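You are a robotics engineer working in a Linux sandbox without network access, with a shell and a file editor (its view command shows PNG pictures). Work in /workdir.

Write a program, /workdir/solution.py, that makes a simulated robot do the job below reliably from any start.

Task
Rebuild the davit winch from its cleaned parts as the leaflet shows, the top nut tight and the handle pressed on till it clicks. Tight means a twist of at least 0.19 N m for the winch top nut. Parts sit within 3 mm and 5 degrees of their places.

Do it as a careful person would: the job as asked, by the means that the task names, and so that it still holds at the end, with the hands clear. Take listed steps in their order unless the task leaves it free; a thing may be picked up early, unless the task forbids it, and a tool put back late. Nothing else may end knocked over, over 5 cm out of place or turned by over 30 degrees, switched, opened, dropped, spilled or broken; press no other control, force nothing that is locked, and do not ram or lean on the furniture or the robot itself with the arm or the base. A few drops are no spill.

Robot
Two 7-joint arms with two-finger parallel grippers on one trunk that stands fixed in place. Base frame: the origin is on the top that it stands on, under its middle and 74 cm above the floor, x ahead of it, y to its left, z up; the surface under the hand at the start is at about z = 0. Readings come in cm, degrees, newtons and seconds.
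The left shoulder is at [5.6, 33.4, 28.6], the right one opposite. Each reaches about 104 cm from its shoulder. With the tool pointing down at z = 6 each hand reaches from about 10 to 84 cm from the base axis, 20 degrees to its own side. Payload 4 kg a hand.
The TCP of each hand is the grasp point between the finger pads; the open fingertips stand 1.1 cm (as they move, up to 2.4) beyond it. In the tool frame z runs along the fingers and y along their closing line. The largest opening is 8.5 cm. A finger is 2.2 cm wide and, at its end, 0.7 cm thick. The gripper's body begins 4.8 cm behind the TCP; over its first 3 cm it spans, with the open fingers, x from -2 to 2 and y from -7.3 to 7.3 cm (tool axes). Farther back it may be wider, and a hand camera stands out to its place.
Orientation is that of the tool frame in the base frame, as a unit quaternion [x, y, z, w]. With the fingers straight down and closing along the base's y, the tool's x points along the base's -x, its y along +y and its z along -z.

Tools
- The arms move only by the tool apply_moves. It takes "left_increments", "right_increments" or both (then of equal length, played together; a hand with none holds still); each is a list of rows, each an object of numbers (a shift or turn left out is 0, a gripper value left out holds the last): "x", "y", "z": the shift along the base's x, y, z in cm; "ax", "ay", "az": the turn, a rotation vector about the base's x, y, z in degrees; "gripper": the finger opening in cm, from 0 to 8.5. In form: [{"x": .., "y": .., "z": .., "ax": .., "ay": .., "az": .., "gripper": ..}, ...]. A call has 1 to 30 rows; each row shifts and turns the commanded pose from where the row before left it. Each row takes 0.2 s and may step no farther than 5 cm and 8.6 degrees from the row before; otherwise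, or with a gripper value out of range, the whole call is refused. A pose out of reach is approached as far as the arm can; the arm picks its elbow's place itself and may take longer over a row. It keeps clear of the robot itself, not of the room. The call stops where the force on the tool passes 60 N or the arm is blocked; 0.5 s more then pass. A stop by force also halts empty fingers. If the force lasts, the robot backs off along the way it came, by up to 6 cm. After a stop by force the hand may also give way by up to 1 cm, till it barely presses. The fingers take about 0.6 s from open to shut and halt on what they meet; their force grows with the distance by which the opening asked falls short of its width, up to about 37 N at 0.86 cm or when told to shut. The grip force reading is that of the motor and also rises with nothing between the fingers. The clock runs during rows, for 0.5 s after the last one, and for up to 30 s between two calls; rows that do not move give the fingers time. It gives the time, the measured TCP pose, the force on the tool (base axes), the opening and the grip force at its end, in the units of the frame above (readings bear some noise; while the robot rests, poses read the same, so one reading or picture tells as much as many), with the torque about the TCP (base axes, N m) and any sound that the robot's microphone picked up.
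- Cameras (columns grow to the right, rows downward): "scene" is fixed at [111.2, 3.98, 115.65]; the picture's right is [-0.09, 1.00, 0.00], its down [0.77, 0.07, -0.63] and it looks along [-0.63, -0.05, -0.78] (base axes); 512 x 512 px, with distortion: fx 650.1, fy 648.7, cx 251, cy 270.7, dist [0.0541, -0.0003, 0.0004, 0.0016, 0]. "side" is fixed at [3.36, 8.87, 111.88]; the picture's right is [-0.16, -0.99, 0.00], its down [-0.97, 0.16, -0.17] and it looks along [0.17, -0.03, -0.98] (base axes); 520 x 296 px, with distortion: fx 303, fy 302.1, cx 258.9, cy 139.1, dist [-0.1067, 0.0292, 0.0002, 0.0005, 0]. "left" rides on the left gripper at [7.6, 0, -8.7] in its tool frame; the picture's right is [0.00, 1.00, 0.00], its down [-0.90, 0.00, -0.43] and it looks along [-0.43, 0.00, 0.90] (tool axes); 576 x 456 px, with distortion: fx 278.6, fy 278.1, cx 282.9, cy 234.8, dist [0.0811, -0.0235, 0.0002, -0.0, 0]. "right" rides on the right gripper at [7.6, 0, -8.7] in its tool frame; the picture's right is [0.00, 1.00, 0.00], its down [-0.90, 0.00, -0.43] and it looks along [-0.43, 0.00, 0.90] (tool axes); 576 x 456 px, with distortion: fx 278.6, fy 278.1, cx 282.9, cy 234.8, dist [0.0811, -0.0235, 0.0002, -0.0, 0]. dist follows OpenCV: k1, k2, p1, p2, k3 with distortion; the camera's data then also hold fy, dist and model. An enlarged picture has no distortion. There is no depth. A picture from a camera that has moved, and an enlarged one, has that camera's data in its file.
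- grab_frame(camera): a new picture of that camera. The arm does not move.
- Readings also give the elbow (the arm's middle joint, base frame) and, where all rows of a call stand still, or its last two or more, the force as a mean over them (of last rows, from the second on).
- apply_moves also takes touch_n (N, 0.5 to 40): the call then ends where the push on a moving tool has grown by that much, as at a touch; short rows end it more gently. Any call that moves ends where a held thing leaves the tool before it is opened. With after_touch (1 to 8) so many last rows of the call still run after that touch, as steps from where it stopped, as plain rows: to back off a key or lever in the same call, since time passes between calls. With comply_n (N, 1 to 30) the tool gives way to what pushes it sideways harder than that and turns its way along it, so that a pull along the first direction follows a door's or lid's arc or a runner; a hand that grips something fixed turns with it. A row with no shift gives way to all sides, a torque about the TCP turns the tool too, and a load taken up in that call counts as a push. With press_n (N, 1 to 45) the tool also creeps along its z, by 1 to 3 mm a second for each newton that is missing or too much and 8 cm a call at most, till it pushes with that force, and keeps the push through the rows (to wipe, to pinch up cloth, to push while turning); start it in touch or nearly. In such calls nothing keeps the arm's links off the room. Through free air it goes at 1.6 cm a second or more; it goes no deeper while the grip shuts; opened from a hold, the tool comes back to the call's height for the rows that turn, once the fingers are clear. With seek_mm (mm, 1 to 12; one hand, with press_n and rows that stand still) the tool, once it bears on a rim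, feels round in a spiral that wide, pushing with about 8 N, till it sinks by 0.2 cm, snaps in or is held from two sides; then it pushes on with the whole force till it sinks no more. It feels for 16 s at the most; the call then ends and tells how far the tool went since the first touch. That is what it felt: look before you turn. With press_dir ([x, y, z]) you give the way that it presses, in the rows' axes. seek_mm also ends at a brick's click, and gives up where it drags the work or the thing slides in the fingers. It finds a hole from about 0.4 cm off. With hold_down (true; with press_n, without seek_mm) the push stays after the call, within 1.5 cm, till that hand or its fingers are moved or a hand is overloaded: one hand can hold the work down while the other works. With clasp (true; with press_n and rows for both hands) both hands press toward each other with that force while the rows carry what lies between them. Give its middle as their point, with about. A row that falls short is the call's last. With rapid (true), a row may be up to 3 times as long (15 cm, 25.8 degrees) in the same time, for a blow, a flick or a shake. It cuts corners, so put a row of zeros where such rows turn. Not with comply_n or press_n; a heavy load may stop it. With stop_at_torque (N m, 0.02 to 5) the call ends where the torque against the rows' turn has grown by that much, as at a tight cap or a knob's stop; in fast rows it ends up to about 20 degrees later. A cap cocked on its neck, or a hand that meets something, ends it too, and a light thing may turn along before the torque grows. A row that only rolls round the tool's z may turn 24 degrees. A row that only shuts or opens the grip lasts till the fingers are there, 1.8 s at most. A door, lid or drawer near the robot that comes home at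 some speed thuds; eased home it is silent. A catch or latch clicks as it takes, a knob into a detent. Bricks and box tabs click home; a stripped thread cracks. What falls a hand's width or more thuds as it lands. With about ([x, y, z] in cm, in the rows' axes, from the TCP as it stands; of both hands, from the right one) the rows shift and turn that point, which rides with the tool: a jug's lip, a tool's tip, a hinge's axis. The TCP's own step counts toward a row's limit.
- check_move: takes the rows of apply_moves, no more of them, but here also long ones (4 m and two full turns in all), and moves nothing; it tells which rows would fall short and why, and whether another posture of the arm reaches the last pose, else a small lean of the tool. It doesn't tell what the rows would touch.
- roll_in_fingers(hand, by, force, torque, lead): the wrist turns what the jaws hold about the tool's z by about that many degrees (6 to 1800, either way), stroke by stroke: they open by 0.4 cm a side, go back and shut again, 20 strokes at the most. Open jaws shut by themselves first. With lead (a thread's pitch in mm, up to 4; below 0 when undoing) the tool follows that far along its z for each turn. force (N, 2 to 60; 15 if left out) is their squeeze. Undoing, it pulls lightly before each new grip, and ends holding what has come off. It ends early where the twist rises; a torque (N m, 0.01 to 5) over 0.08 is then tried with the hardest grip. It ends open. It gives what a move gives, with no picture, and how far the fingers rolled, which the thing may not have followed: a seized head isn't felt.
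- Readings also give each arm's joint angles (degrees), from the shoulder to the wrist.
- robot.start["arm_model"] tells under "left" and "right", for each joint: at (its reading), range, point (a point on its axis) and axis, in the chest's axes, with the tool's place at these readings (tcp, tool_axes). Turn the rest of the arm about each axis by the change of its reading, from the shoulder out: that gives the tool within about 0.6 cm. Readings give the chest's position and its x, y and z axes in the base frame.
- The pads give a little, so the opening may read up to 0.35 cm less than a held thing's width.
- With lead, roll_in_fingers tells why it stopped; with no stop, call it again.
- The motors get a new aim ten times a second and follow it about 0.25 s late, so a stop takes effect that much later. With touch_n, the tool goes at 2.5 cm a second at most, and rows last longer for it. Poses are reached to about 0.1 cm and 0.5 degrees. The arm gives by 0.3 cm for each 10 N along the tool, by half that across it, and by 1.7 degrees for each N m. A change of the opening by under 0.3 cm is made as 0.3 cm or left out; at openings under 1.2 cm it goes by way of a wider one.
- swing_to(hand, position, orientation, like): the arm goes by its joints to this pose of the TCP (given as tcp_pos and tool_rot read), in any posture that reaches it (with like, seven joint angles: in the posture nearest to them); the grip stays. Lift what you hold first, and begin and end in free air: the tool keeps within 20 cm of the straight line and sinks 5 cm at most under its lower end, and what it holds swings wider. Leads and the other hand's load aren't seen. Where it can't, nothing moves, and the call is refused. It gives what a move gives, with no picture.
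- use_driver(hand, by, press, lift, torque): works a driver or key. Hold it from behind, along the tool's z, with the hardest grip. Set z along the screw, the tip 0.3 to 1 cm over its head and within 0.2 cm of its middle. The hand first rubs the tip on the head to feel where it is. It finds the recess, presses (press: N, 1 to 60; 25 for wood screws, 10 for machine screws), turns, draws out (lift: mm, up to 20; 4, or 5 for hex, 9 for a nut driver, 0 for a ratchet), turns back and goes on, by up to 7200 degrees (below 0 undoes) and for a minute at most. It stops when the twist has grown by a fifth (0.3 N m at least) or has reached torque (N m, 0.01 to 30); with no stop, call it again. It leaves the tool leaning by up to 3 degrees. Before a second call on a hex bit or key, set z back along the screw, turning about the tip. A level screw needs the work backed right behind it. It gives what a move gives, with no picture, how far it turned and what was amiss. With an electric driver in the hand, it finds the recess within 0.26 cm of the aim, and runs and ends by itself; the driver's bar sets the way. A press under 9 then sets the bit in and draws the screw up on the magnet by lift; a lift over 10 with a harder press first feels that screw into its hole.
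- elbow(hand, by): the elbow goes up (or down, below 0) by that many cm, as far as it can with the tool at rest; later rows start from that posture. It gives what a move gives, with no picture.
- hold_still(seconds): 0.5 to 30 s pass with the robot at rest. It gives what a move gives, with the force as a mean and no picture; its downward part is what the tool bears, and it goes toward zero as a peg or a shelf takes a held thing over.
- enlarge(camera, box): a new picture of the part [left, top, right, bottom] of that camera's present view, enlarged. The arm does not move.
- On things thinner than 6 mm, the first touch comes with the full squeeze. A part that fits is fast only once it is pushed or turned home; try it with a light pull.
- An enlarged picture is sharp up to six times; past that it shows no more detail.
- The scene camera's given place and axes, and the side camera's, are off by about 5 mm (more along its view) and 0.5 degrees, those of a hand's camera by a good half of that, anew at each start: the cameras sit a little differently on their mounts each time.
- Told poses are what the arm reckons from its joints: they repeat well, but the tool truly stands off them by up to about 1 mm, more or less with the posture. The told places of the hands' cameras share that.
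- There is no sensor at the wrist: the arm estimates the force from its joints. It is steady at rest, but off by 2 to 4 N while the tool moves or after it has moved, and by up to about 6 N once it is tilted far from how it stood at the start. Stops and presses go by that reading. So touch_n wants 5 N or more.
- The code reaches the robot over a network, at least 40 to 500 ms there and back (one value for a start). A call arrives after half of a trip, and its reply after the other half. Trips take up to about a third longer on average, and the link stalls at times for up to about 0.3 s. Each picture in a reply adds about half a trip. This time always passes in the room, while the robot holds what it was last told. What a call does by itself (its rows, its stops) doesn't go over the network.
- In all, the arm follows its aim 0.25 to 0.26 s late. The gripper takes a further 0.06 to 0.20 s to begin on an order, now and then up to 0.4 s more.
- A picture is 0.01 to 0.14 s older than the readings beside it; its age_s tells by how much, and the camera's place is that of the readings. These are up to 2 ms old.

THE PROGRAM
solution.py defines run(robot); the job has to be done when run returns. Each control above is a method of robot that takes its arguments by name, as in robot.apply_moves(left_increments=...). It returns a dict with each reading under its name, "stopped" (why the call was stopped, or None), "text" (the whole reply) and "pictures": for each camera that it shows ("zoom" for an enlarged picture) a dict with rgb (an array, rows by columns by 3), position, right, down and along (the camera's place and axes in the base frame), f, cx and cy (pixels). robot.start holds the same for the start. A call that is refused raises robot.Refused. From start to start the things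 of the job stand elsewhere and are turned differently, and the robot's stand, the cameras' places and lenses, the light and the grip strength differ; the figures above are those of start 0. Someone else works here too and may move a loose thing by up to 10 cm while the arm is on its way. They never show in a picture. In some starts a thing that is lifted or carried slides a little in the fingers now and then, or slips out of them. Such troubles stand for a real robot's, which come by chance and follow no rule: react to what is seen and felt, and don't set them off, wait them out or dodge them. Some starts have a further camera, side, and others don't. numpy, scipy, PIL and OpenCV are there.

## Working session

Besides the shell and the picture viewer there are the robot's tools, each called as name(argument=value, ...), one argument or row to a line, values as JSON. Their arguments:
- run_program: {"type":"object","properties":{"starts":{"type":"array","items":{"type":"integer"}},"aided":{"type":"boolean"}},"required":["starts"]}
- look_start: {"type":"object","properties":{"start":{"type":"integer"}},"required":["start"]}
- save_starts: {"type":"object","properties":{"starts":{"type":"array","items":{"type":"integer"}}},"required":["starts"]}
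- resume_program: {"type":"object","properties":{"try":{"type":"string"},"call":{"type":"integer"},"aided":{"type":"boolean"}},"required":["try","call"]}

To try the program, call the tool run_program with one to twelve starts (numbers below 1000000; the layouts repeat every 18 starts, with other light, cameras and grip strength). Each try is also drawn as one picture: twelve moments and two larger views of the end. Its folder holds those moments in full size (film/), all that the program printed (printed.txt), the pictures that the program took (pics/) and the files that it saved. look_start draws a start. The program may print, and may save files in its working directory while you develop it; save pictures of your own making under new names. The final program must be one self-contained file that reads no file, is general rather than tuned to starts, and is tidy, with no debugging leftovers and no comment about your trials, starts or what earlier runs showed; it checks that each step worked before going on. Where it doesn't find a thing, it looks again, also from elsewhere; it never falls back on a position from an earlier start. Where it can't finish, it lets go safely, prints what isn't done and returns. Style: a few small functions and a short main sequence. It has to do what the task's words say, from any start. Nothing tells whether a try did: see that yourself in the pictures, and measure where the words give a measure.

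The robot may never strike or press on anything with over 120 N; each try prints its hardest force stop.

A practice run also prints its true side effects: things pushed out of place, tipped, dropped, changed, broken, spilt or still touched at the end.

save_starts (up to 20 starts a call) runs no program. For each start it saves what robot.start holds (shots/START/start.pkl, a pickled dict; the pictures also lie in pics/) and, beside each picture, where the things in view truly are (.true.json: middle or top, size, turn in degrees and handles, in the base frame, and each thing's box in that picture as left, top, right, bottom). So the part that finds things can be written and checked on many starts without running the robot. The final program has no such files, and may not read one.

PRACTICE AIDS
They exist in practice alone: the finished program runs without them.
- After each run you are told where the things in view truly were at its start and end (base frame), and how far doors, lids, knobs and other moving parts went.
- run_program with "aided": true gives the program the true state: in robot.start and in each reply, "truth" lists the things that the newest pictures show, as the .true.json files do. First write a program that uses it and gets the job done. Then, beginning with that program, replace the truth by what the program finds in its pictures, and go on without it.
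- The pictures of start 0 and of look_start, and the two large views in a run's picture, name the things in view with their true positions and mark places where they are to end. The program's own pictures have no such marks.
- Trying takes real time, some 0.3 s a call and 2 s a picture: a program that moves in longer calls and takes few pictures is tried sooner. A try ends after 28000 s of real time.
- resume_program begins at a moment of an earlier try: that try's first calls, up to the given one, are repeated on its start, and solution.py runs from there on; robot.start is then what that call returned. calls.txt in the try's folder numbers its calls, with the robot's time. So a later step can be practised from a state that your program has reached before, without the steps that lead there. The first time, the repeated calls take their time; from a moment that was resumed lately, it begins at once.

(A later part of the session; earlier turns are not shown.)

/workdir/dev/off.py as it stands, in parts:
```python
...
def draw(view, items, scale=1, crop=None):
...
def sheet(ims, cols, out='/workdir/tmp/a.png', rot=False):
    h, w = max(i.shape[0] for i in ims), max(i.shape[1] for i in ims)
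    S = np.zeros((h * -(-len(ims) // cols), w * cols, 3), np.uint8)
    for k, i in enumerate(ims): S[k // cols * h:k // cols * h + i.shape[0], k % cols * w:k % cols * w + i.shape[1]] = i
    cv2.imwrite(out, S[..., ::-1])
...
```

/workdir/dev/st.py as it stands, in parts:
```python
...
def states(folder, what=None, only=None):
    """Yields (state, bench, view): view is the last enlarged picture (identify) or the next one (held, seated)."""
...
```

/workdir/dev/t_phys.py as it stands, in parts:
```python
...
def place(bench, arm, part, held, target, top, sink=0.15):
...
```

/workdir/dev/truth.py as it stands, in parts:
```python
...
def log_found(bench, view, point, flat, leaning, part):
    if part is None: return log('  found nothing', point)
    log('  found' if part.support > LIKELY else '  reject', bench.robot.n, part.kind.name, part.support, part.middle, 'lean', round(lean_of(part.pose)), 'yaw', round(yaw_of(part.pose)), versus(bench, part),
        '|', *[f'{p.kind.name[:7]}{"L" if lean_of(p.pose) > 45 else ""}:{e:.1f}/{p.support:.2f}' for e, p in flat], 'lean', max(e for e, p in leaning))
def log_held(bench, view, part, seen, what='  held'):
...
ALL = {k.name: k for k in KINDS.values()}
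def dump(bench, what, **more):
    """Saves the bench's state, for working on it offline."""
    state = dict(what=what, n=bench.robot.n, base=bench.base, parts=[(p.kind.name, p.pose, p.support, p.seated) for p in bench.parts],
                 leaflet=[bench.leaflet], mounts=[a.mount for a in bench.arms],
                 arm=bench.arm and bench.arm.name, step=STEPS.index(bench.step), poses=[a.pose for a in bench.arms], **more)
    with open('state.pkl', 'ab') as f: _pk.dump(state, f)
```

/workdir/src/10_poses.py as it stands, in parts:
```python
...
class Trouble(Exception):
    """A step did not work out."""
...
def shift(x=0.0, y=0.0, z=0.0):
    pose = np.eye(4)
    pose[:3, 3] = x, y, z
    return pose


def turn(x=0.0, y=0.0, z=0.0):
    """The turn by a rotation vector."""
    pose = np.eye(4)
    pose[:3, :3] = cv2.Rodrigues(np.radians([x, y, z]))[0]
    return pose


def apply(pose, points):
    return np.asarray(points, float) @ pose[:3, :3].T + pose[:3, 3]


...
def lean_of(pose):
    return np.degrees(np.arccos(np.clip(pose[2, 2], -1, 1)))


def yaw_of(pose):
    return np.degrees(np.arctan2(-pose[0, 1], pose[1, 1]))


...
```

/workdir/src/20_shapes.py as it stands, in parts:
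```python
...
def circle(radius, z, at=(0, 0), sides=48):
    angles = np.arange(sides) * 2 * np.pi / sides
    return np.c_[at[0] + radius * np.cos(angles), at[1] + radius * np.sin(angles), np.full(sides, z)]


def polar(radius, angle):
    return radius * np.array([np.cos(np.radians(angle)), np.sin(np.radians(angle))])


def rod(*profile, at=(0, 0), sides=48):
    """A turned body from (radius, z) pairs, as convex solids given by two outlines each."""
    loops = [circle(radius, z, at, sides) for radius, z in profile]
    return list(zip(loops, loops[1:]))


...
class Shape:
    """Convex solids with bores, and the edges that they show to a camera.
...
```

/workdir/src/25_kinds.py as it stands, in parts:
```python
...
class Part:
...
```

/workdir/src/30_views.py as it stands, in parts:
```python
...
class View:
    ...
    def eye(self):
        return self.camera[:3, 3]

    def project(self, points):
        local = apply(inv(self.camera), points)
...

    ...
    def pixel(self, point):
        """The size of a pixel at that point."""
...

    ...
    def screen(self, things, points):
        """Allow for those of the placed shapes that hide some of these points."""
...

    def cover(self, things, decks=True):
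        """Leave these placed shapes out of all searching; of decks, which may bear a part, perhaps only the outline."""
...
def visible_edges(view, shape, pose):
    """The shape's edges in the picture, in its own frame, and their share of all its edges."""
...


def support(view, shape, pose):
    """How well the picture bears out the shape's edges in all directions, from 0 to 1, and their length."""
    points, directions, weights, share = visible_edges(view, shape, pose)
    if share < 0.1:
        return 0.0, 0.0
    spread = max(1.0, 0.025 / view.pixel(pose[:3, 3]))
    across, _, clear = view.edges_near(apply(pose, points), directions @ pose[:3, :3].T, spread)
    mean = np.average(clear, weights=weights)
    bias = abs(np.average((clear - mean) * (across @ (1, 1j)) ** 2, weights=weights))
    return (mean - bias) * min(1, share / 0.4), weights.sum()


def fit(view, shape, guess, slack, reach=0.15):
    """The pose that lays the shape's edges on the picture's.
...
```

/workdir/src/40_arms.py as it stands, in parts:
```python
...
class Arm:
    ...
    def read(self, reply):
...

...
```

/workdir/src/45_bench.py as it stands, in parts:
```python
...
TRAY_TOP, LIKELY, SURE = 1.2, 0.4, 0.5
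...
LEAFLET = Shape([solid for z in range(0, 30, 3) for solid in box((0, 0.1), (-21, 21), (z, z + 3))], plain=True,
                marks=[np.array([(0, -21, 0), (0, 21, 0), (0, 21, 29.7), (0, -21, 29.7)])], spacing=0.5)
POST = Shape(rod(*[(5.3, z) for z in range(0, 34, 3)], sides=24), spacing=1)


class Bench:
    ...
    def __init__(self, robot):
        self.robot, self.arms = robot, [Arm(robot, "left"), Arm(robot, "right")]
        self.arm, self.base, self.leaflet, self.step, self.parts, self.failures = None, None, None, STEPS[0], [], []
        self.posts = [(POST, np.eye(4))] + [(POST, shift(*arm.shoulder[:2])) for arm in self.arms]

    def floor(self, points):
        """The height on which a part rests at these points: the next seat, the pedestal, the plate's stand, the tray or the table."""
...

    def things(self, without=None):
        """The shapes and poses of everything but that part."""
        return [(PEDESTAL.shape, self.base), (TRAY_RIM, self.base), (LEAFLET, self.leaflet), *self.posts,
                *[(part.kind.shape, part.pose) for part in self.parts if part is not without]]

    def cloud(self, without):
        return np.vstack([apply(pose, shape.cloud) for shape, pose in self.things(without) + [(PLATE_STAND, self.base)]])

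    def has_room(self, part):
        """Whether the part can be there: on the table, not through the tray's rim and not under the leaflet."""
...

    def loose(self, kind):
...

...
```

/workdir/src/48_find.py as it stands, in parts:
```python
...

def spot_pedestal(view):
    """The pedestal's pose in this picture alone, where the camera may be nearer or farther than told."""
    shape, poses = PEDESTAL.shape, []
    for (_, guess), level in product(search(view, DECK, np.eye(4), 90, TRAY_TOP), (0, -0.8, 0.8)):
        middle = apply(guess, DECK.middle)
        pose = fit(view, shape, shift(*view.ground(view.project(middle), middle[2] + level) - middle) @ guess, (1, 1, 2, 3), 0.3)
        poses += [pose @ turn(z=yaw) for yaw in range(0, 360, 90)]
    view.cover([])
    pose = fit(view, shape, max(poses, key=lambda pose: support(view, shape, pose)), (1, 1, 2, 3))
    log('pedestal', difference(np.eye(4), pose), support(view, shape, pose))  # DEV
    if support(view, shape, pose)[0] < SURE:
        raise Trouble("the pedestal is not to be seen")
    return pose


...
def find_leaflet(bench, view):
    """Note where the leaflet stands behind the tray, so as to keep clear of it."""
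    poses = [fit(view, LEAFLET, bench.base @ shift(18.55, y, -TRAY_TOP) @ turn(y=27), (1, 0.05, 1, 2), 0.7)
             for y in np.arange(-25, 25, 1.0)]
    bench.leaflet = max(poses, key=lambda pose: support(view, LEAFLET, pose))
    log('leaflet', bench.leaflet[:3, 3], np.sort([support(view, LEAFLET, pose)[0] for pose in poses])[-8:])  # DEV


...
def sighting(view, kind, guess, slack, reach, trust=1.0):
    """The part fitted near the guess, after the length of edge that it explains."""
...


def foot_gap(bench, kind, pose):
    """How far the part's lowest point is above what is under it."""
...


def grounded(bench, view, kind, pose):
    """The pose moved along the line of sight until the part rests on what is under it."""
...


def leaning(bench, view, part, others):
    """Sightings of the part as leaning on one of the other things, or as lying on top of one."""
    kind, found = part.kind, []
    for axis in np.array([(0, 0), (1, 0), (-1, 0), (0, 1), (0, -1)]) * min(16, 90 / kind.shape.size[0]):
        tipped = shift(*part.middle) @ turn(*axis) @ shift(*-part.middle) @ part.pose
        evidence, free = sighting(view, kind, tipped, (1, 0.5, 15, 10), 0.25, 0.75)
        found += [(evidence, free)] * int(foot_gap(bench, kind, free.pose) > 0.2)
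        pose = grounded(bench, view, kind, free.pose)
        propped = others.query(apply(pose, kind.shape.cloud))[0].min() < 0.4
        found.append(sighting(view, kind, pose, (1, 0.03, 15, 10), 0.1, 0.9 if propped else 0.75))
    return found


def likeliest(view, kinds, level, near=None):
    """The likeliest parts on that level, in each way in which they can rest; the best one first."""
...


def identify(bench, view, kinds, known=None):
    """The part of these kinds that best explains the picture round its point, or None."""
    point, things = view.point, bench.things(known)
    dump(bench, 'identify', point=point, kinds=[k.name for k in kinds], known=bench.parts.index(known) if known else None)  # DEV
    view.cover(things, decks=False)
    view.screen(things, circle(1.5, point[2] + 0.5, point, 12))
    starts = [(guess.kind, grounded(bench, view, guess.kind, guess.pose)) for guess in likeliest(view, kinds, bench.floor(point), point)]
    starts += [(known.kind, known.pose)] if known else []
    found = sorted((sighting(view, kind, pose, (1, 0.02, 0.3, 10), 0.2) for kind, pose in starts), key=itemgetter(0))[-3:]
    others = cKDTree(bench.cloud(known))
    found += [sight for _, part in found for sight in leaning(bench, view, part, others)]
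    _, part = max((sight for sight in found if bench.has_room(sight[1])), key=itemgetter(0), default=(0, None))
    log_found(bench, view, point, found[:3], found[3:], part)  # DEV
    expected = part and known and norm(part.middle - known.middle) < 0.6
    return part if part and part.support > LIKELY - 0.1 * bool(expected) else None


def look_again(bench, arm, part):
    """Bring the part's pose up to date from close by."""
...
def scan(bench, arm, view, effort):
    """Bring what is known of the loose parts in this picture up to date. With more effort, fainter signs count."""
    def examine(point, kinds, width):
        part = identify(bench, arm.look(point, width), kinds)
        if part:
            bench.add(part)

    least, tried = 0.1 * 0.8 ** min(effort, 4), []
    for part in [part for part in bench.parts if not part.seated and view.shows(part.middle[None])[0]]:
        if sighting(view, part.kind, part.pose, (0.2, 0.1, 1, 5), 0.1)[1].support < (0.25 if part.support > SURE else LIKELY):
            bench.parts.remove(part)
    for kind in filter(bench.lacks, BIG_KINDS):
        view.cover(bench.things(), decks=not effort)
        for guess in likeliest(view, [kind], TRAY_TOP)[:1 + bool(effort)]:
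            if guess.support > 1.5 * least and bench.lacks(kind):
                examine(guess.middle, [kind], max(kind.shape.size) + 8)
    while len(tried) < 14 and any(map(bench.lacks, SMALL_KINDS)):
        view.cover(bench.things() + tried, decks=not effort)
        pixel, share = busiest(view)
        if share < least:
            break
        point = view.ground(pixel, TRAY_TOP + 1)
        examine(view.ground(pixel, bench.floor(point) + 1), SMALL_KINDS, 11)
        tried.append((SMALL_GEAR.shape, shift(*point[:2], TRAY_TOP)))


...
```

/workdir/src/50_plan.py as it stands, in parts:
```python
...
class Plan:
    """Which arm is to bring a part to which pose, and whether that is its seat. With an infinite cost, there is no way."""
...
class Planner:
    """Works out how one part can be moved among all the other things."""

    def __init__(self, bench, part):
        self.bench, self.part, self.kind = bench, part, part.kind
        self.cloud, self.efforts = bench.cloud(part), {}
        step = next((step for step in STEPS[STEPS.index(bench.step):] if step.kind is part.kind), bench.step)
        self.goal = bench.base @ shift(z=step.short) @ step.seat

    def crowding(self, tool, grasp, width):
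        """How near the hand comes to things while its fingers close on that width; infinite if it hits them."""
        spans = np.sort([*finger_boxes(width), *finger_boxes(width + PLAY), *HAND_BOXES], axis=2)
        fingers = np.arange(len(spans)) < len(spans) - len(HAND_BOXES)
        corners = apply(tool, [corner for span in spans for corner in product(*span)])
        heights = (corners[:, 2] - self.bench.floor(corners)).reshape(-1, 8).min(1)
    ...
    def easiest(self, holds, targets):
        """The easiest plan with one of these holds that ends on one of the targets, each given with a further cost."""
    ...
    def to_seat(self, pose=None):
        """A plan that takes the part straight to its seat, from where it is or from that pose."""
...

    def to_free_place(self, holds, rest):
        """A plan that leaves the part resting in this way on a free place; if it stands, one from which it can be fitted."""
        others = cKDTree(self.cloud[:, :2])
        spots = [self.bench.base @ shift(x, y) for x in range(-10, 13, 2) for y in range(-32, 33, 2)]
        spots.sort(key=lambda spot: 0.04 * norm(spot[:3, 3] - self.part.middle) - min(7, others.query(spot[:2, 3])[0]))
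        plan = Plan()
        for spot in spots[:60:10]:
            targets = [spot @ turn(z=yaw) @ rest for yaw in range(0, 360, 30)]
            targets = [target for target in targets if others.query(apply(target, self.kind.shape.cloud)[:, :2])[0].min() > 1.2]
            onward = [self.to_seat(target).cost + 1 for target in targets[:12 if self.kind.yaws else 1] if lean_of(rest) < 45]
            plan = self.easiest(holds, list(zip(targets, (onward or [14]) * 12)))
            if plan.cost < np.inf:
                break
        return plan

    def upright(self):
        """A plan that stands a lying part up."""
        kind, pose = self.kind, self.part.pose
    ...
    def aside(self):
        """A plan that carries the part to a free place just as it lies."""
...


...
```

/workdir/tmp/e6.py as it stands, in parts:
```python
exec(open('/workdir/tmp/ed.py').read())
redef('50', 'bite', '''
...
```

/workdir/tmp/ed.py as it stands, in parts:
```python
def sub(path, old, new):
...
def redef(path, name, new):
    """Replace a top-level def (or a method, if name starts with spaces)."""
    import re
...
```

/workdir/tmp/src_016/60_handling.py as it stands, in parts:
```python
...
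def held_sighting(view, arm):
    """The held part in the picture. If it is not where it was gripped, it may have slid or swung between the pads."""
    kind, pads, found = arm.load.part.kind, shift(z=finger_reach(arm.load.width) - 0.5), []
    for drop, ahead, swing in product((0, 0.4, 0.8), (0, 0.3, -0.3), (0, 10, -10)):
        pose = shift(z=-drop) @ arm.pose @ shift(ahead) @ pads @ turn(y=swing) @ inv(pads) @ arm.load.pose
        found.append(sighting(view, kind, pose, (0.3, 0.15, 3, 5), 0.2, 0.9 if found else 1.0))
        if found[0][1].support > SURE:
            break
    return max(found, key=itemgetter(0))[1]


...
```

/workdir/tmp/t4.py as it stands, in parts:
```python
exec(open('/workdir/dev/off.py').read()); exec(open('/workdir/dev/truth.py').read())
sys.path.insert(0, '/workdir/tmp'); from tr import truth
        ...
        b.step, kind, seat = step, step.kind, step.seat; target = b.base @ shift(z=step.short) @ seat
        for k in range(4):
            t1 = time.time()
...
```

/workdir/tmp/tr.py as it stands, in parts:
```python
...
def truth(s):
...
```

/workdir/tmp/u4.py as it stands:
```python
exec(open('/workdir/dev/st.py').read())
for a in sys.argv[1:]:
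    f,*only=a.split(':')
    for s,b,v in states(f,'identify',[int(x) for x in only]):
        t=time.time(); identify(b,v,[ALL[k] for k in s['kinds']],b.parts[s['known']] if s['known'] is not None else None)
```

```bash
cd /workdir && cat > tmp/e7.py <<'EOF'
exec(open('/workdir/tmp/ed.py').read())
sub('45', '''    def things(self, without=None):
        """The shapes and poses of everything but that part."""''', '''    def things(self, *without):
        """The shapes and poses of everything but these parts."""''')
sub('45', "if part is not without]]", "if part not in without]]")
sub('45', '''    def cloud(self, without):
        return np.vstack([apply(pose, shape.cloud) for shape, pose in self.things(without) +''', '''    def cloud(self, *without):
        return np.vstack([apply(pose, shape.cloud) for shape, pose in self.things(*without) +''')
sub('45', '''POST = Shape(rod(*[(5.3, z) for z in range(0, 34, 3)], sides=24), spacing=1)
''', '''COLUMN, TRUNK = (Shape(rod(*[(radius, z) for z in range(0, 34, 3)], sides=24), spacing=1) for radius in (5.3, 3.2))
''')
sub('45', "[(POST, np.eye(4))] + [(POST, shift(*arm.shoulder[:2])) for arm in self.arms]", "[(TRUNK, shift(1.6) @ turn(y=-15))] + [(COLUMN, shift(*arm.shoulder[:2])) for arm in self.arms]")
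sub('50', '''    """Works out how one part can be moved among all the other things."""

    def __init__(self, bench, part):
        self.bench, self.part, self.kind = bench, part, part.kind
        self.cloud, self.efforts = bench.cloud(part), {}
''', '''    """Works out how one part can be moved among all the other things, but for those that are taken to be gone."""

    def __init__(self, bench, part, gone=()):
        self.bench, self.part, self.kind = bench, part, part.kind
        self.cloud, self.efforts = bench.cloud(part, *gone), {}
''')
sub('50', '''        spots.sort(key=lambda spot: 0.04 * norm(spot[:3, 3] - self.part.middle) - min(7, others.query(spot[:2, 3])[0]))
''', '''        ample = 6 + self.kind.shape.size[0] / 2
        spots.sort(key=lambda spot: 0.04 * abs(norm(spot[:3, 3] - self.part.middle) - 8) - min(ample, others.query(spot[:2, 3])[0]))
''')
redef('50', 'choose', '''
def best_plan(bench, parts, gone=()):
    """The best plan for one of these parts: straight to its seat, or else by way of a free place."""
    best, planners = Plan(), [Planner(bench, part, gone) for part in parts]
    for way, enough in (Planner.to_seat, 8), (Planner.upright, 14), (Planner.aside, np.inf):
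        for planner in planners:
            plan = way(planner)
            plan.cost += 5 * (planner.part.support < SURE)
            best = min(best, plan, key=lambda plan: plan.cost)
        if best.cost < enough:
            break
    return best


def choose(bench):
    """The best plan for the next part, or else one that takes another part out of its way."""
    kind = bench.step.kind
    parts, seat = bench.loose(kind), apply(bench.base @ bench.step.seat, (0, 0, 0))
    wanted = cKDTree([seat] + [part.middle for part in parts])
    others = sorted((part for part in bench.parts if not part.seated and part.kind is not kind),
                    key=lambda part: wanted.query(part.middle)[0] - part.kind.shape.size[2])
    for count in range(min(5, len(others)) + 1):
        plan = best_plan(bench, parts, others[:count])
        if plan.arm and count:
            plan = Planner(bench, others[count - 1]).aside()
        if plan.arm:
            return plan
    bench.parts = [part for part in bench.parts if part not in parts]
    raise Trouble(f"no {kind.name} is within reach")
''')
EOF
python3 tmp/e7.py; sed -i 's/for k in range(4):/for k in range(5):/' tmp/t4.py; export OMP_NUM_THREADS=1; (python3 tmp/t4.py 0 1 2 3 4 5 6 7 8 > tmp/t4a.txt 2>&1 & python3 tmp/t4.py 9 10 11 12 13 14 15 16 17 > tmp/t4b.txt 2>&1; wait); cat tmp/t4a.txt tmp/t4b.txt
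```

```text
0 43 pawl ASIDE l t0 w1.2 c5.6/0.2 16s|pawl ASIDE r t0 w1.4 c18.9/1.3 7s|pawl ASIDE r t10 w2.5 c7.7/0.0 1s
1 36 large g  r t60 w4.1 c7.3/0.8 2s|small g  r t60 w2.6 c7.6/0.8 1s|pawl ASIDE l t38 w1.2 c8.0/1.4 5s|drum ASIDE r t0 w5.8 c2.8/0.0 13s|pawl ASIDE r t26 w1.2 c9.1/2.3 2s
2 35 large g  r t60 w4.1 c7.0/0.8 2s|small g  r t60 w2.6 c11.5/0.8 1s|pawl ASIDE r t10 w2.5 c8.2/0.0 1s|pawl ASIDE l t0 w2.4 c5.3/0.2 12s|pawl ASIDE r t12 w1.2 c7.4/1.1 3s
3 21 pawl ASIDE r t12 w2.4 c7.6/2.3 4s
4 59 small g ASIDE r t26 w2.7 c8.7/1.2 5s|pawl ASIDE l t26 w2.4 c8.1/1.8 9s|pawl ASIDE l t52 w2.4 c21.0/2.8 5s|pawl ASIDE r t0 w1.4 c15.9/0.4 6s|pawl ASIDE r t0 w1.4 c15.4/0.4 7s|pawl ASIDE r t0 w1.4 c15.4/0.4 6s|pawl ASIDE r t0 w1.4 c15.4/0.4 7s
5 37 large g  l t52 w4.1 c6.7/0.7 2s|small g ASIDE r t52 w2.7 c13.7/2.2 5s|small g  l t38 w2.6 c6.2/0.6 2s|pawl ASIDE l t0 w2.4 c5.8/0.3 9s|pawl ASIDE r t12 w2.4 c7.6/1.1 4s|handle  l t0 w1.7 c6.4/0.0 0s
6 42 large g ASIDE r t26 w4.1 c10.1/1.2 7s|pawl ASIDE l t0 w1.2 c6.0/0.2 13s|pawl ASIDE l t12 w2.4 c9.0/3.0 5s
7 21 large g ASIDE r t26 w4.1 c10.0/1.1 5s|small g  l t60 w2.6 c7.2/0.8 1s|pawl ASIDE l t10 w2.5 c10.1/0.0 1s
8 28 pawl ASIDE l t0 w1.2 c6.0/0.2 8s|pawl ASIDE r t52 w1.2 c9.6/1.8 2s
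9 23 large g  r t60 w4.1 c8.5/0.8 2s|small g  l t45 w2.6 c6.0/0.4 1s|pawl ASIDE l t26 w2.4 c6.9/1.3 6s|pawl ASIDE r t26 w2.4 c7.9/2.4 3s
10 28 small g ASIDE l t26 w2.7 c9.0/1.2 4s|pawl ASIDE r t0 w2.3 c7.9/1.7 6s|pawl ASIDE l t52 w2.4 c9.1/1.7 3s
11 23 small g ASIDE r t10 w2.6 c6.3/0.0 3s|small g ASIDE l t10 w2.6 c8.6/0.0 2s|pawl ASIDE r t0 w2.4 c6.5/0.2 4s
12 33 large g ASIDE r t0 w4.1 c8.3/0.2 9s|pawl ASIDE l t0 w1.4 c15.5/0.4 8s|pawl ASIDE l t10 w2.5 c9.3/0.0 1s
13 18 large g  r t60 w4.1 c7.2/0.8 2s|small g  l t45 w2.6 c7.2/0.4 1s|pawl  l t45 w2.5 c7.0/0.7 0s|pawl ASIDE r t0 w1.2 c7.2/0.2 4s
14 22 large g  l t52 w4.1 c7.5/0.7 1s|pawl ASIDE r t0 w1.2 c5.5/0.2 7s|handle ASIDE r t10 w2.5 c3.8/0.0 0s
15 30 small g ASIDE r t12 w2.7 c6.8/0.7 6s|pawl ASIDE l t26 w1.2 c7.3/1.1 5s|pawl ASIDE l t52 w2.4 c9.2/1.7 3s
16 31 small g  l t45 w2.6 c6.0/0.7 1s|pawl ASIDE l t12 w1.2 c6.9/0.7 13s|pawl ASIDE r t26 w2.4 c7.0/1.1 3s
17 21 small g  r t60 w2.6 c7.5/0.8 1s|pawl ASIDE r t0 w2.4 c5.5/0.2 3s
```

View /workdir/start0/pics/000_scene.png

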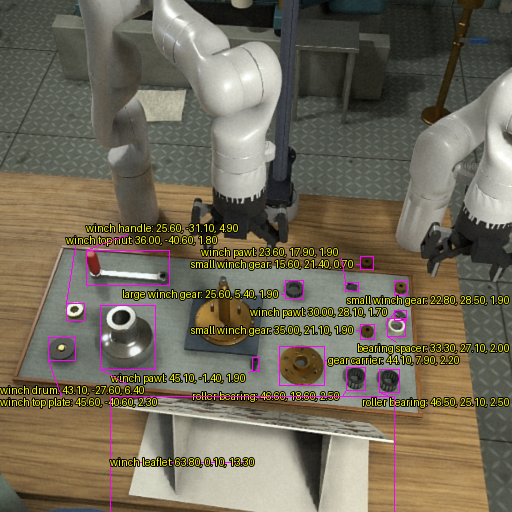

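```bash
cd /workdir && cat > tmp/e8.py <<'EOF'
exec(open('/workdir/tmp/ed.py').read())
redef('50', '    to_free_place', '''
    def to_free_place(self, holds, rest):
        """A plan that leaves the part resting in this way on a free place, from which it can be fitted once it stands."""
        shape, others, plan = self.kind.shape, cKDTree(self.cloud[:, :2]), Plan()
        spots = [self.bench.base @ shift(x, y) for x in range(-10, 13, 2) for y in range(-32, 33, 2)]
        spots.sort(key=lambda spot: 0.04 * abs(norm(spot[:3, 3] - self.part.middle) - 8)
                   - min(6 + shape.size[0] / 2, others.query(spot[:2, 3])[0]))
        standing, detour = (rest, 1) if lean_of(rest) < 45 else (np.eye(4), 12)
        for spot in spots[:60:10]:
            places = [spot @ turn(z=yaw) for yaw in range(0, 360, 30)]
            onward = [detour + self.to_seat(place @ standing).cost for place in places[:12 if self.kind.yaws else 1]]
            plan = self.easiest(holds, [(place @ rest, cost) for place, cost in zip(places, onward * 12)
                                        if others.query(apply(place @ rest, shape.cloud)[:, :2])[0].min() > 1.2])
            if plan.arm:
                break
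        return plan
''')
sub('45', '''COLUMN, TRUNK = (Shape(rod(*[(radius, z) for z in range(0, 34, 3)], sides=24), spacing=1) for radius in (5.3, 3.2))
''', '''COLUMN = Shape(rod(*[(5.3, z) for z in range(0, 34, 3)], sides=24), spacing=1)
TRUNK = Shape(rod(*[(3.2 if z > 12 else 5, z) for z in range(0, 34, 3)], sides=24), spacing=1)
''')
EOF
python3 tmp/e8.py; export OMP_NUM_THREADS=1; (python3 tmp/t4.py 0 1 4 > tmp/t4a.txt 2>&1 & python3 tmp/t4.py 12 13 14 > tmp/t4b.txt 2>&1; wait); cat tmp/t4a.txt tmp/t4b.txt; grep -A12 "call 41[0-9]\|call 42" runs/016_start36/log.txt | grep -v '^    play' | cut -c1-220 | head -40
```

```text
0 45 pawl ASIDE l t0 w1.2 c5.6/0.2 16s|pawl ASIDE r t0 w1.4 c20.3/1.3 8s|pawl ASIDE r t10 w2.5 c7.6/0.0 1s
1 37 large g  r t60 w4.1 c7.3/0.8 2s|small g  r t60 w2.6 c8.8/0.8 1s|pawl ASIDE l t38 w1.2 c8.0/1.4 5s|drum ASIDE r t0 w5.8 c2.8/0.0 14s|pawl ASIDE r t26 w1.2 c9.1/2.3 2s
4 59 small g ASIDE r t26 w2.7 c8.7/1.2 5s|pawl ASIDE l t26 w2.4 c8.1/1.8 9s|drum ASIDE l t0 w5.8 c3.1/0.0 21s|pawl ASIDE l t52 w1.4 c25.6/2.8 7s|pawl ASIDE r t10 w2.5 c11.8/0.0 2s
12 37 large g ASIDE r t0 w4.1 c8.3/0.2 10s|pawl ASIDE l t0 w1.4 c17.0/0.4 9s|pawl ASIDE l t10 w2.5 c9.1/0.0 1s
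13 28 large g ASIDE r t0 w4.1 c8.1/0.2 9s|small g  l t45 w2.6 c7.2/0.4 1s|pawl  l t45 w2.5 c7.0/0.7 0s|pawl ASIDE r t0 w1.2 c7.2/0.2 4s
14 23 large g  l t52 w4.1 c7.5/0.7 1s|pawl ASIDE r t0 w1.2 c5.5/0.2 7s|handle ASIDE r t10 w2.5 c3.8/0.0 0s
TROUBLE the pawl is not in the fingers call 415
  reject 422 pawl 0.32 [ 3.75 42.54  0.48] lean 90 yaw -87 true pawl off [-25.55  14.84  -1.22] tilt 90 yaw -145.0 | pawl:0.4/0.25 pawlL:0.6/0.26 pawlL:1.1/0.32 lean 0.41
  found 423 pawl 0.55 [29.06 27.93  1.9 ] lean 81 yaw 159 true pawl off [-0.24  0.23  0.2 ] tilt 90 yaw -145.0 | bearingL:0.8/0.26 pawlL:1.6/0.39 pawlL:1.7/0.47 lean 3.06
PLAN aside pawl right 3.13 [29.06 27.93  1.9 ] tilt 10 w 2.76 yaw -30 -29 [30.06 19.01  4.06] call 423 t 859.60
  found 429 pawl 0.55 [28.78 27.58  2.09] lean 103 yaw 107 true pawl off [-0.52 -0.12  0.39] tilt 90 yaw -145.0 | pawlL:1.4/0.43 pawlL:1.6/0.38 pawlL:2.0/0.43 lean 2.77
  gripped 2.68 2.72
```

```bash
cd /workdir && cat tmp/u6.py; OMP_NUM_THREADS=1 python3 tmp/u6.py 016_start36:423:429 | cut -c1-220
```

```text
# pictures of held / identify states with the expected pose drawn: run:call ...
exec(open('/workdir/dev/st.py').read())
ims=[]
for a in sys.argv[1:]:
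    f,*only=a.split(':')
    for s,b,v in states(f,None,[int(x) for x in only]):
        if s['what']=='trouble': continue
        i=s.get('index',s.get('known')); items=[(b.parts[i].kind.shape,b.parts[i].pose)] if i is not None else []
        im=draw(v,items); cv2.putText(im,f"{f[4:]} {s['n']} {s['what']}",(3,14),0,.5,(255,255,0),1); ims.append(im)
sheet(ims,3)
```

```bash
cd /workdir && cat > tmp/w5.py <<'EOF'
# identify again, drawing the result (left raw, right overlay): run:call ...
exec(open('/workdir/dev/st.py').read())
ims=[]
for a in sys.argv[1:]:
    f,*only=a.split(':')
    for s,b,v in states(f,'identify',[int(x) for x in only]):
        p=identify(b,v,[ALL[k] for k in s['kinds']],b.parts[s['known']] if s['known'] is not None else None)
        c=v.project(p.middle if p else v.point); h=int(2.6/v.pixel(v.point)); k=330/(2*h)
        for items in [], [(p.kind.shape,p.pose)] if p else []:
            im=draw(v,items,k); x,y=(c*k).astype(int); im=np.pad(im,((165,165),(165,165),(0,0)))[y:y+330,x:x+330].copy()
            cv2.putText(im,f"{f[4:]} {s['n']}",(3,14),0,.5,(255,255,0),1); ims.append(im)
sheet(ims,4)
EOF
OMP_NUM_THREADS=1 python3 tmp/w5.py 016_start36:423:429:409:455 | cut -c1-220; grep "pawl" runs/016_start36/log.txt | grep -v '^    play' | cut -c1-130 | tail -32
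```

```text
  found 423 pawl 0.55 [29.06 27.93  1.9 ] lean 81 yaw 159 true pawl off [-0.24  0.23  0.2 ] tilt 90 yaw -145.0 | bearingL:0.8/0.26 pawlL:1.6/0.39 pawlL:1.7/0.47 lean 3.06
  found 429 pawl 0.55 [28.78 27.58  2.09] lean 103 yaw 107 true pawl off [-0.52 -0.12  0.39] tilt 90 yaw -145.0 | pawlL:1.4/0.43 pawlL:1.6/0.38 pawlL:2.0/0.43 lean 2.77
  reject 422 pawl 0.32 [ 3.75 42.54  0.48] lean 90 yaw -87 true pawl off [-25.55  14.84  -1.22] tilt 90 yaw -145.0 | pawl:0.4/0.25
  found 423 pawl 0.55 [29.06 27.93  1.9 ] lean 81 yaw 159 true pawl off [-0.24  0.23  0.2 ] tilt 90 yaw -145.0 | bearingL:0.8/0.26
PLAN aside pawl right 3.13 [29.06 27.93  1.9 ] tilt 10 w 2.76 yaw -30 -29 [30.06 19.01  4.06] call 423 t 859.60
  found 429 pawl 0.55 [28.78 27.58  2.09] lean 103 yaw 107 true pawl off [-0.52 -0.12  0.39] tilt 90 yaw -145.0 | pawlL:1.4/0.43 p
TROUBLE the pawl is not in the fingers call 435
  reject 444 pawl 0.28 [ 3.66 42.56  0.48] lean 90 yaw -90 true pawl off [-25.44  15.56  -1.22] tilt 90 yaw -155.0 | pawl:0.5/0.25
  found 445 pawl 0.53 [28.6  27.04  1.98] lean 82 yaw 152 true pawl off [-0.5   0.04  0.28] tilt 90 yaw -155.0 | bearingL:0.3/0.24
PLAN aside pawl right 4.22 [28.6  27.04  1.98] tilt 2 w 2.45 yaw -61 -47 [32.59 14.1   3.4 ] call 445 t 1085.20
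  found 451 pawl 0.75 [29.18 26.98  1.68] lean 90 yaw 115 true pawl off [ 0.08 -0.02 -0.02] tilt 90 yaw -155.0 | pawlL:1.3/0.38 pa
PLAN aside pawl right 1.33 [29.18 26.98  1.68] tilt 0 w 2.80 yaw 150 151 [29.27 19.47  3.93] call 451 t 1113.40
  found 456 pawl 0.76 [29.11 26.96  1.68] lean 90 yaw 115 true pawl off [ 0.01 -0.04 -0.02] tilt 90 yaw -155.0 | pawlL:1.1/0.32 pa
TROUBLE the pawl is not in the fingers call 463
  found 471 pawl 0.56 [28.24 26.88  1.86] lean 96 yaw -97 true pawl off [-0.56  0.08  0.16] tilt 90 yaw -166.0 | spacerL:2.1/0.34 
PLAN aside pawl right 3.86 [28.24 26.88  1.86] tilt 4 w 2.45 yaw -74 -44 [30.74 18.1   3.47] call 471 t 1159.10
  found 477 pawl 0.65 [28.87 26.76  1.67] lean 90 yaw 103 true pawl off [ 0.07 -0.04 -0.03] tilt 90 yaw -166.0 | pawl:0.1/0.21 paw
PLAN aside pawl right 1.12 [28.87 26.76  1.67] tilt 0 w 1.49 yaw 15 16 [29.92 19.66  3.98] call 477 t 1183.40
  found 481 pawl 0.58 [28.3  26.66  1.85] lean 87 yaw 113 true pawl off [-0.5  -0.14  0.15] tilt 90 yaw -166.0 | pawlL:1.6/0.49 pa
PLAN aside pawl right 4.96 [28.3  26.66  1.85] tilt 13 w 2.45 yaw 105 -47 [30.68 18.02  3.5 ] call 481 t 1200.80
  found 486 pawl 0.73 [28.86 26.76  1.67] lean 90 yaw 102 true pawl off [ 0.06 -0.04 -0.03] tilt 90 yaw -166.0 | pawlL:0.4/0.26 pa
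PLAN aside pawl right 1.13 [28.86 26.76  1.67] tilt 0 w 1.48 yaw 15 16 [29.26 19.48  3.98] call 486 t 1216.50
  found 491 pawl 0.56 [28.83 26.76  1.93] lean 87 yaw 112 true pawl off [ 0.03 -0.04  0.23] tilt 90 yaw -166.0 | pawlL:1.4/0.46 pa
PLAN aside pawl right 4.94 [29.27 19.43  1.85] tilt 13 w 2.45 yaw 105 -51 [30.58 17.93  3.52] call 502 t 1264.20
  found 507 pawl 0.72 [29.27 19.45  1.67] lean 90 yaw 105 true pawl off [-0.03 -0.05 -0.03] tilt 90 yaw -164.0 | pawl:0.7/0.27 paw
PLAN direct pawl right 2.82 [29.57 19.16  1.9 ] tilt 38 w 2.45 yaw -29 -59 [ 37.47 -11.86   7.87] call 519 t 1302.90
  found 523 pawl 0.78 [29.62 19.15  1.9 ] lean 0 yaw 61 true pawl off [ 0.02 -0.05  0.  ] tilt 0 yaw 62.0 | pawl:2.4/0.40 pawl:6.5
  held 536 pawl 0.68 [ 0.02  0.04  0.1  -0.04 -0.29  0.42] true pawl off [0.03 0.01 0.13] tilt 1 yaw 32.0
  found 543 pawl 0.86 [ 37.14 -11.54   5.78] lean 0 yaw 30 true pawl off [ 0.04 -0.04 -0.02] tilt 0 yaw 30.0 | pawl:2.4/0.43 pawl:
RESULT 543 pawl [-0.01 -0.17  0.   -0.01  0.02 -0.97] true pawl off [ 0.04 -0.04 -0.02] tilt 0 yaw 30.0
  reject 583 pawl 0.31 [ 3.67 42.55  0.48] lean 90 yaw -90 true spacer off [-31.23  23.45  -1.52] tilt 0 yaw -142.0 | pawl:0.4/0.2
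  reject 584 pawl 0.22 [10.2  42.55  0.48] lean 90 yaw -80 true spacer off [-24.7   23.45  -1.52] tilt 0 yaw -142.0 | spacerL:-0.1
  reject 585 pawl 0.20 [15.18 40.59  0.48] lean 90 yaw -179 true spacer off [-19.72  21.49  -1.52] tilt 0 yaw -142.0 | spacerL:-0.
  reject 586 pawl 0.20 [13.57 40.57  0.48] lean 90 yaw 176 true spacer off [-21.33  21.47  -1.52] tilt 0 yaw -142.0 | pawlL:-0.1/0
```

View /workdir/tmp/a.png

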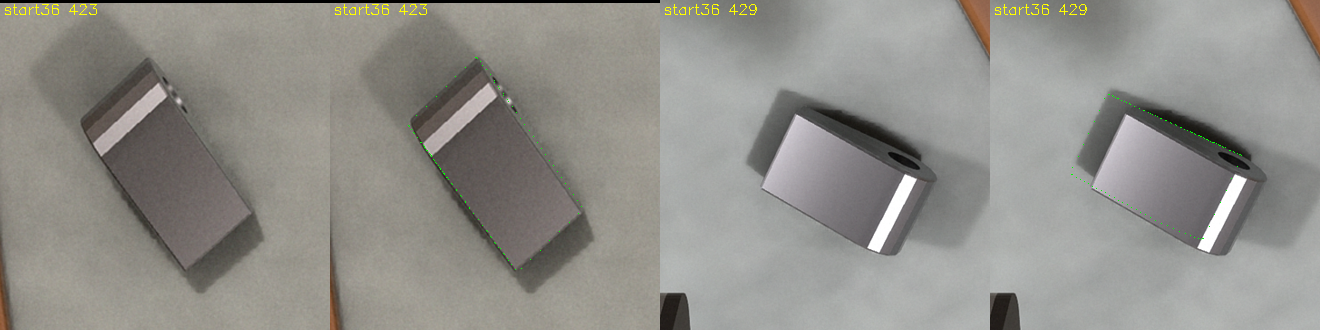

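```bash
cd /workdir && cat > tmp/e9.py <<'EOF'
exec(open('/workdir/tmp/ed.py').read())
sub('48', '''    found = sorted((sighting(view, kind, pose, (1, 0.02, 0.3, 10), 0.2) for kind, pose in starts), key=itemgetter(0))[-3:]
''', '''    found = sorted((sighting(view, kind, pose, RESTING, 0.2) for kind, pose in starts), key=itemgetter(0))[-3:]
    found = [max(sight, *jiggled(view, sight[1]), key=itemgetter(0)) for sight in found]
''')
sub('48', '''def leaning(bench''', '''def jiggled(view, part):
    """Sightings of the part a little to each side, in case a shadow or a glint was taken for its edge."""
    return [sighting(view, part.kind, shift(*polar(0.5, yaw_of(part.pose) + angle)) @ part.pose, RESTING, 0.2)
            for angle in range(0, 360, 60)]


def leaning(bench''')
sub('48', '''def spot_pedestal(view):''', '''RESTING = 1, 0.02, 0.3, 10


def spot_pedestal(view):''')
EOF
python3 tmp/e9.py; OMP_NUM_THREADS=1 python3 tmp/w5.py 016_start36:423:429:445:471:481:491 | cut -c1-220
```

```text
  found 423 pawl 0.55 [29.06 27.93  1.9 ] lean 81 yaw 159 true pawl off [-0.24  0.23  0.2 ] tilt 90 yaw -145.0 | bearingL:0.8/0.26 pawlL:2.2/0.46 pawlL:1.7/0.47 lean 3.06
  found 429 pawl 0.79 [29.28 27.7   1.68] lean 90 yaw 124 true pawl off [-0.02  0.   -0.02] tilt 90 yaw -145.0 | pawlL:1.4/0.43 pawlL:1.8/0.41 pawlL:5.2/0.79 lean 3.43
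  found 445 pawl 0.56 [28.92 27.23  1.89] lean 82 yaw 146 true pawl off [-0.18  0.23  0.19] tilt 90 yaw -155.0 | bearingL:0.3/0.24 pawlL:2.2/0.45 pawlL:3.1/0.70 lean 3.13
  found 471 pawl 0.56 [28.64 26.98  1.81] lean 96 yaw -177 true pawl off [-0.16  0.18  0.11] tilt 90 yaw -166.0 | spacerL:2.1/0.34 pawlL:2.9/0.67 pawlL:3.2/0.57 lean 3.42
  found 481 pawl 0.56 [28.83 26.79  1.89] lean 87 yaw 112 true pawl off [ 0.03 -0.01  0.19] tilt 90 yaw -166.0 | pawlL:2.3/0.62 pawlL:2.3/0.62 pawlL:2.8/0.65 lean 3.40
  found 491 pawl 0.56 [28.83 26.76  1.93] lean 87 yaw 112 true pawl off [ 0.03 -0.04  0.23] tilt 90 yaw -166.0 | pawlL:2.4/0.63 pawlL:2.5/0.71 pawlL:2.4/0.63 lean 3.44
```

View /workdir/tmp/a.png

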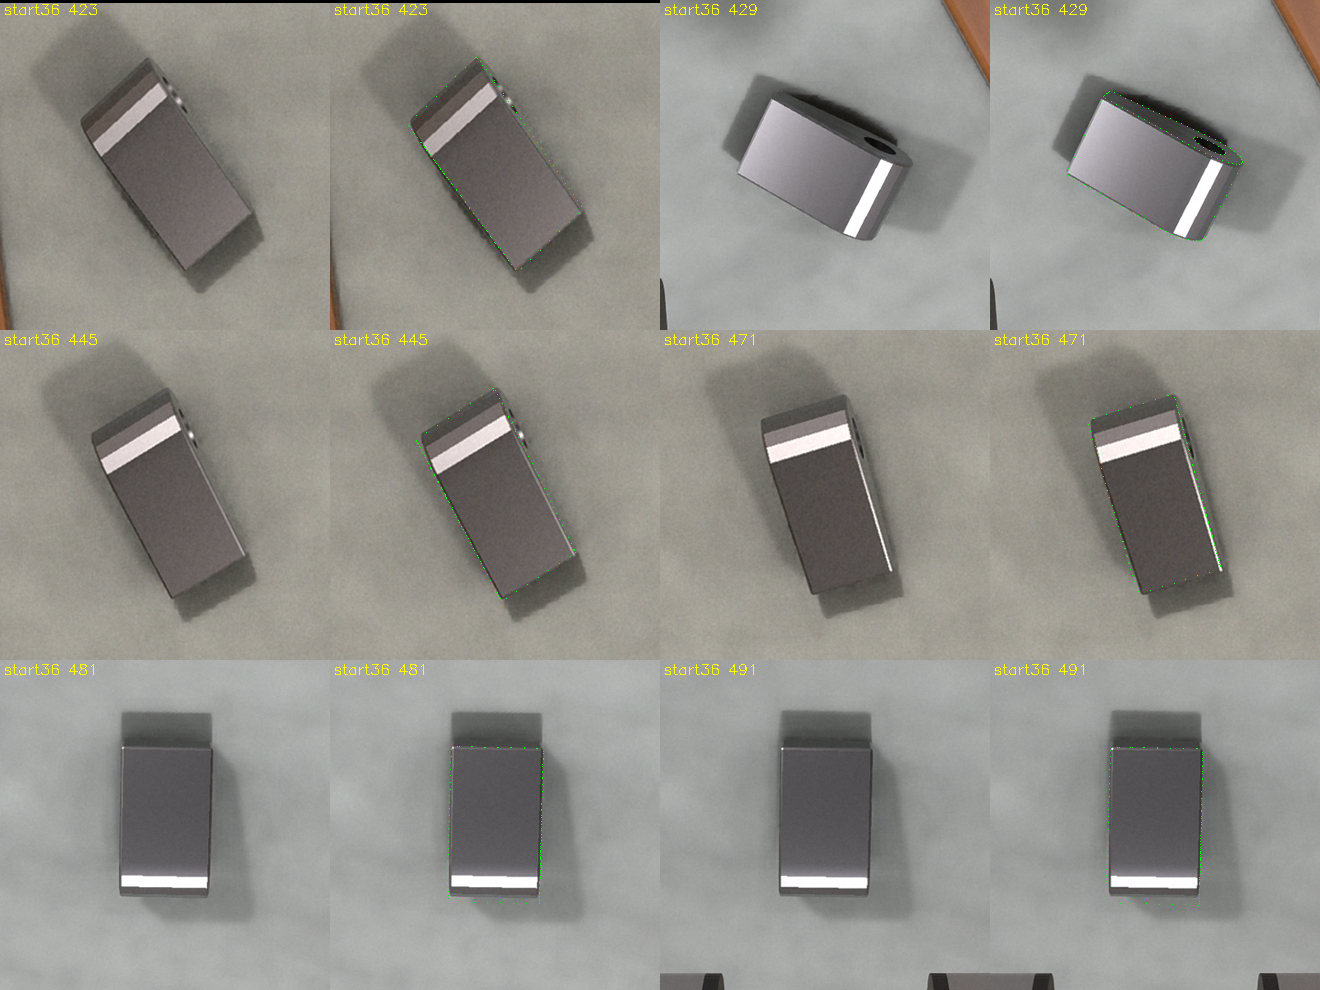

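```bash
cd /workdir && export OMP_NUM_THREADS=1; cp -r src tmp/src_a; (python3 tmp/u4.py 016_start36 016_start40 > tmp/id_old_a.txt 2>&1 & python3 tmp/u4.py 016_start41 016_start43 > tmp/id_old_b.txt 2>&1; wait); cat tmp/id_old_?.txt | python3 tmp/idsum.py | cut -c1-170 | tail -50
```

```text
Still running in the background as job /tmp/bash_jobs.1000/8cdec6866e95 (pid 13193).
```

```bash
cd /workdir && cat > tmp/e10.py <<'EOF'
exec(open('/workdir/tmp/ed.py').read())
sub('30', '''in all directions, from 0 to 1, and their length."""''', '''in all directions, from 0 to 1."""''')
sub('30', "        return 0.0, 0.0\n", "        return 0.0\n")
sub('30', "    return (mean - bias) * min(1, share / 0.4), weights.sum()\n", "    return (mean - bias) * min(1, share / 0.4)\n")
sub('48', "if support(view, shape, pose)[0] < SURE:", "if support(view, shape, pose) < SURE:")
sub('48', "np.sort([support(view, LEAFLET, pose)[0] for pose in poses])", "np.sort([support(view, LEAFLET, pose) for pose in poses])")
redef('48', 'sighting', '''
def sighting(view, kind, guess, slack=RESTING, reach=0.2, trust=1.0):
    """The part fitted near the guess."""
    pose = fit(view, kind.shape, guess, slack, reach)
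    return Part(kind, pose, trust * support(view, kind.shape, pose))


def surest(parts):
    return max(parts, key=lambda part: part.support)


def edge_length(view, part):
    return visible_edges(view, part.kind.shape, part.pose)[2].sum()
''')
redef('48', 'jiggled', '''
def jiggled(view, part):
    """Sightings of the part turned round or a little to one side, in case a shadow or a glint was taken for its edge."""
    steps = [shift(*polar(0.5, yaw_of(part.pose) + angle)) for angle in range(0, 360, 60)]
    steps.append(shift(*part.middle) @ turn(z=180) @ shift(*-part.middle))
    return [part] + [sighting(view, part.kind, step @ part.pose) for step in steps]
''')
redef('48', 'leaning', '''
def leaning(bench, view, part, others):
    """Sightings of the part as leaning on one of the other things, or as lying on top of one."""
    kind, found = part.kind, []
    for axis in np.array([(0, 0), (1, 0), (-1, 0), (0, 1), (0, -1)]) * min(16, 90 / kind.shape.size[0]):
        tipped = shift(*part.middle) @ turn(*axis) @ shift(*-part.middle) @ part.pose
        free = sighting(view, kind, tipped, (1, 0.5, 15, 10), 0.25, 0.75)
        found += [free] * int(foot_gap(bench, kind, free.pose) > 0.2)
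        pose = grounded(bench, view, kind, free.pose)
        propped = others.query(apply(pose, kind.shape.cloud))[0].min() < 0.4
        found.append(sighting(view, kind, pose, (1, 0.03, 15, 10), 0.1, 0.9 if propped else 0.75))
    return found
''')
redef('48', 'identify', '''
def identify(bench, view, kinds, known=None):
    """The part of these kinds that explains the most edges round the picture's point, or None."""
    point, things, others = view.point, bench.things(known), cKDTree(bench.cloud(known))
    dump(bench, 'identify', point=point, kinds=[k.name for k in kinds], known=bench.parts.index(known) if known else None)  # DEV
    view.cover(things, decks=False)
    view.screen(things, circle(1.5, point[2] + 0.5, point, 12))
    guesses = [replace(guess, pose=grounded(bench, view, guess.kind, guess.pose)) for guess in likeliest(view, kinds, bench.floor(point), point)]
    resting = [sighting(view, guess.kind, guess.pose) for guess in guesses + [known] * bool(known)]
    resting.sort(key=lambda part: (0.2 - part.support) * edge_length(view, part))
    resting = [surest(jiggled(view, part)) for part in resting[:3]]
    found = [((seen.support - 0.2) * edge_length(view, part), seen)
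             for part in resting for seen in [part] + leaning(bench, view, part, others) if bench.has_room(seen)]
    _, part = max(found, key=itemgetter(0), default=(0, None))
    log_found(bench, view, point, resting, found, part)  # DEV
    expected = part and known and norm(part.middle - known.middle) < 0.6
    return part if part and part.support > LIKELY - 0.1 * bool(expected) else None
''')
sub('48', "(0.2, 0.1, 1, 5), 0.1)[1].support", "(0.2, 0.1, 1, 5), 0.1).support")
sub('60', '''        if found[0][1].support > SURE:
            break
    return max(found, key=itemgetter(0))[1]''', '''        if found[0].support > SURE:
            break
    return surest(found)''')
s=open('/workdir/dev/truth.py').read()
s=s.replace("""{e:.1f}/{p.support:.2f}' for e, p in flat], 'lean', max(e for e, p in leaning))""","""{p.support:.2f}' for p in flat], 'ev', max(e for e, p in leaning))""")
open('/workdir/dev/truth.py','w').write(s)
EOF
sleep 420; cat /tmp/bash_jobs.1000/8cdec6866e95/rc; wc -l tmp/id_old_?.txt; grep -c "found\|reject" runs/016_start{36,40,41,43}/log.txt
```

```text
0
  222 tmp/id_old_a.txt
  252 tmp/id_old_b.txt
  474 total
runs/016_start36/log.txt:122
runs/016_start40/log.txt:100
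runs/016_start41/log.txt:178
runs/016_start43/log.txt:74
```

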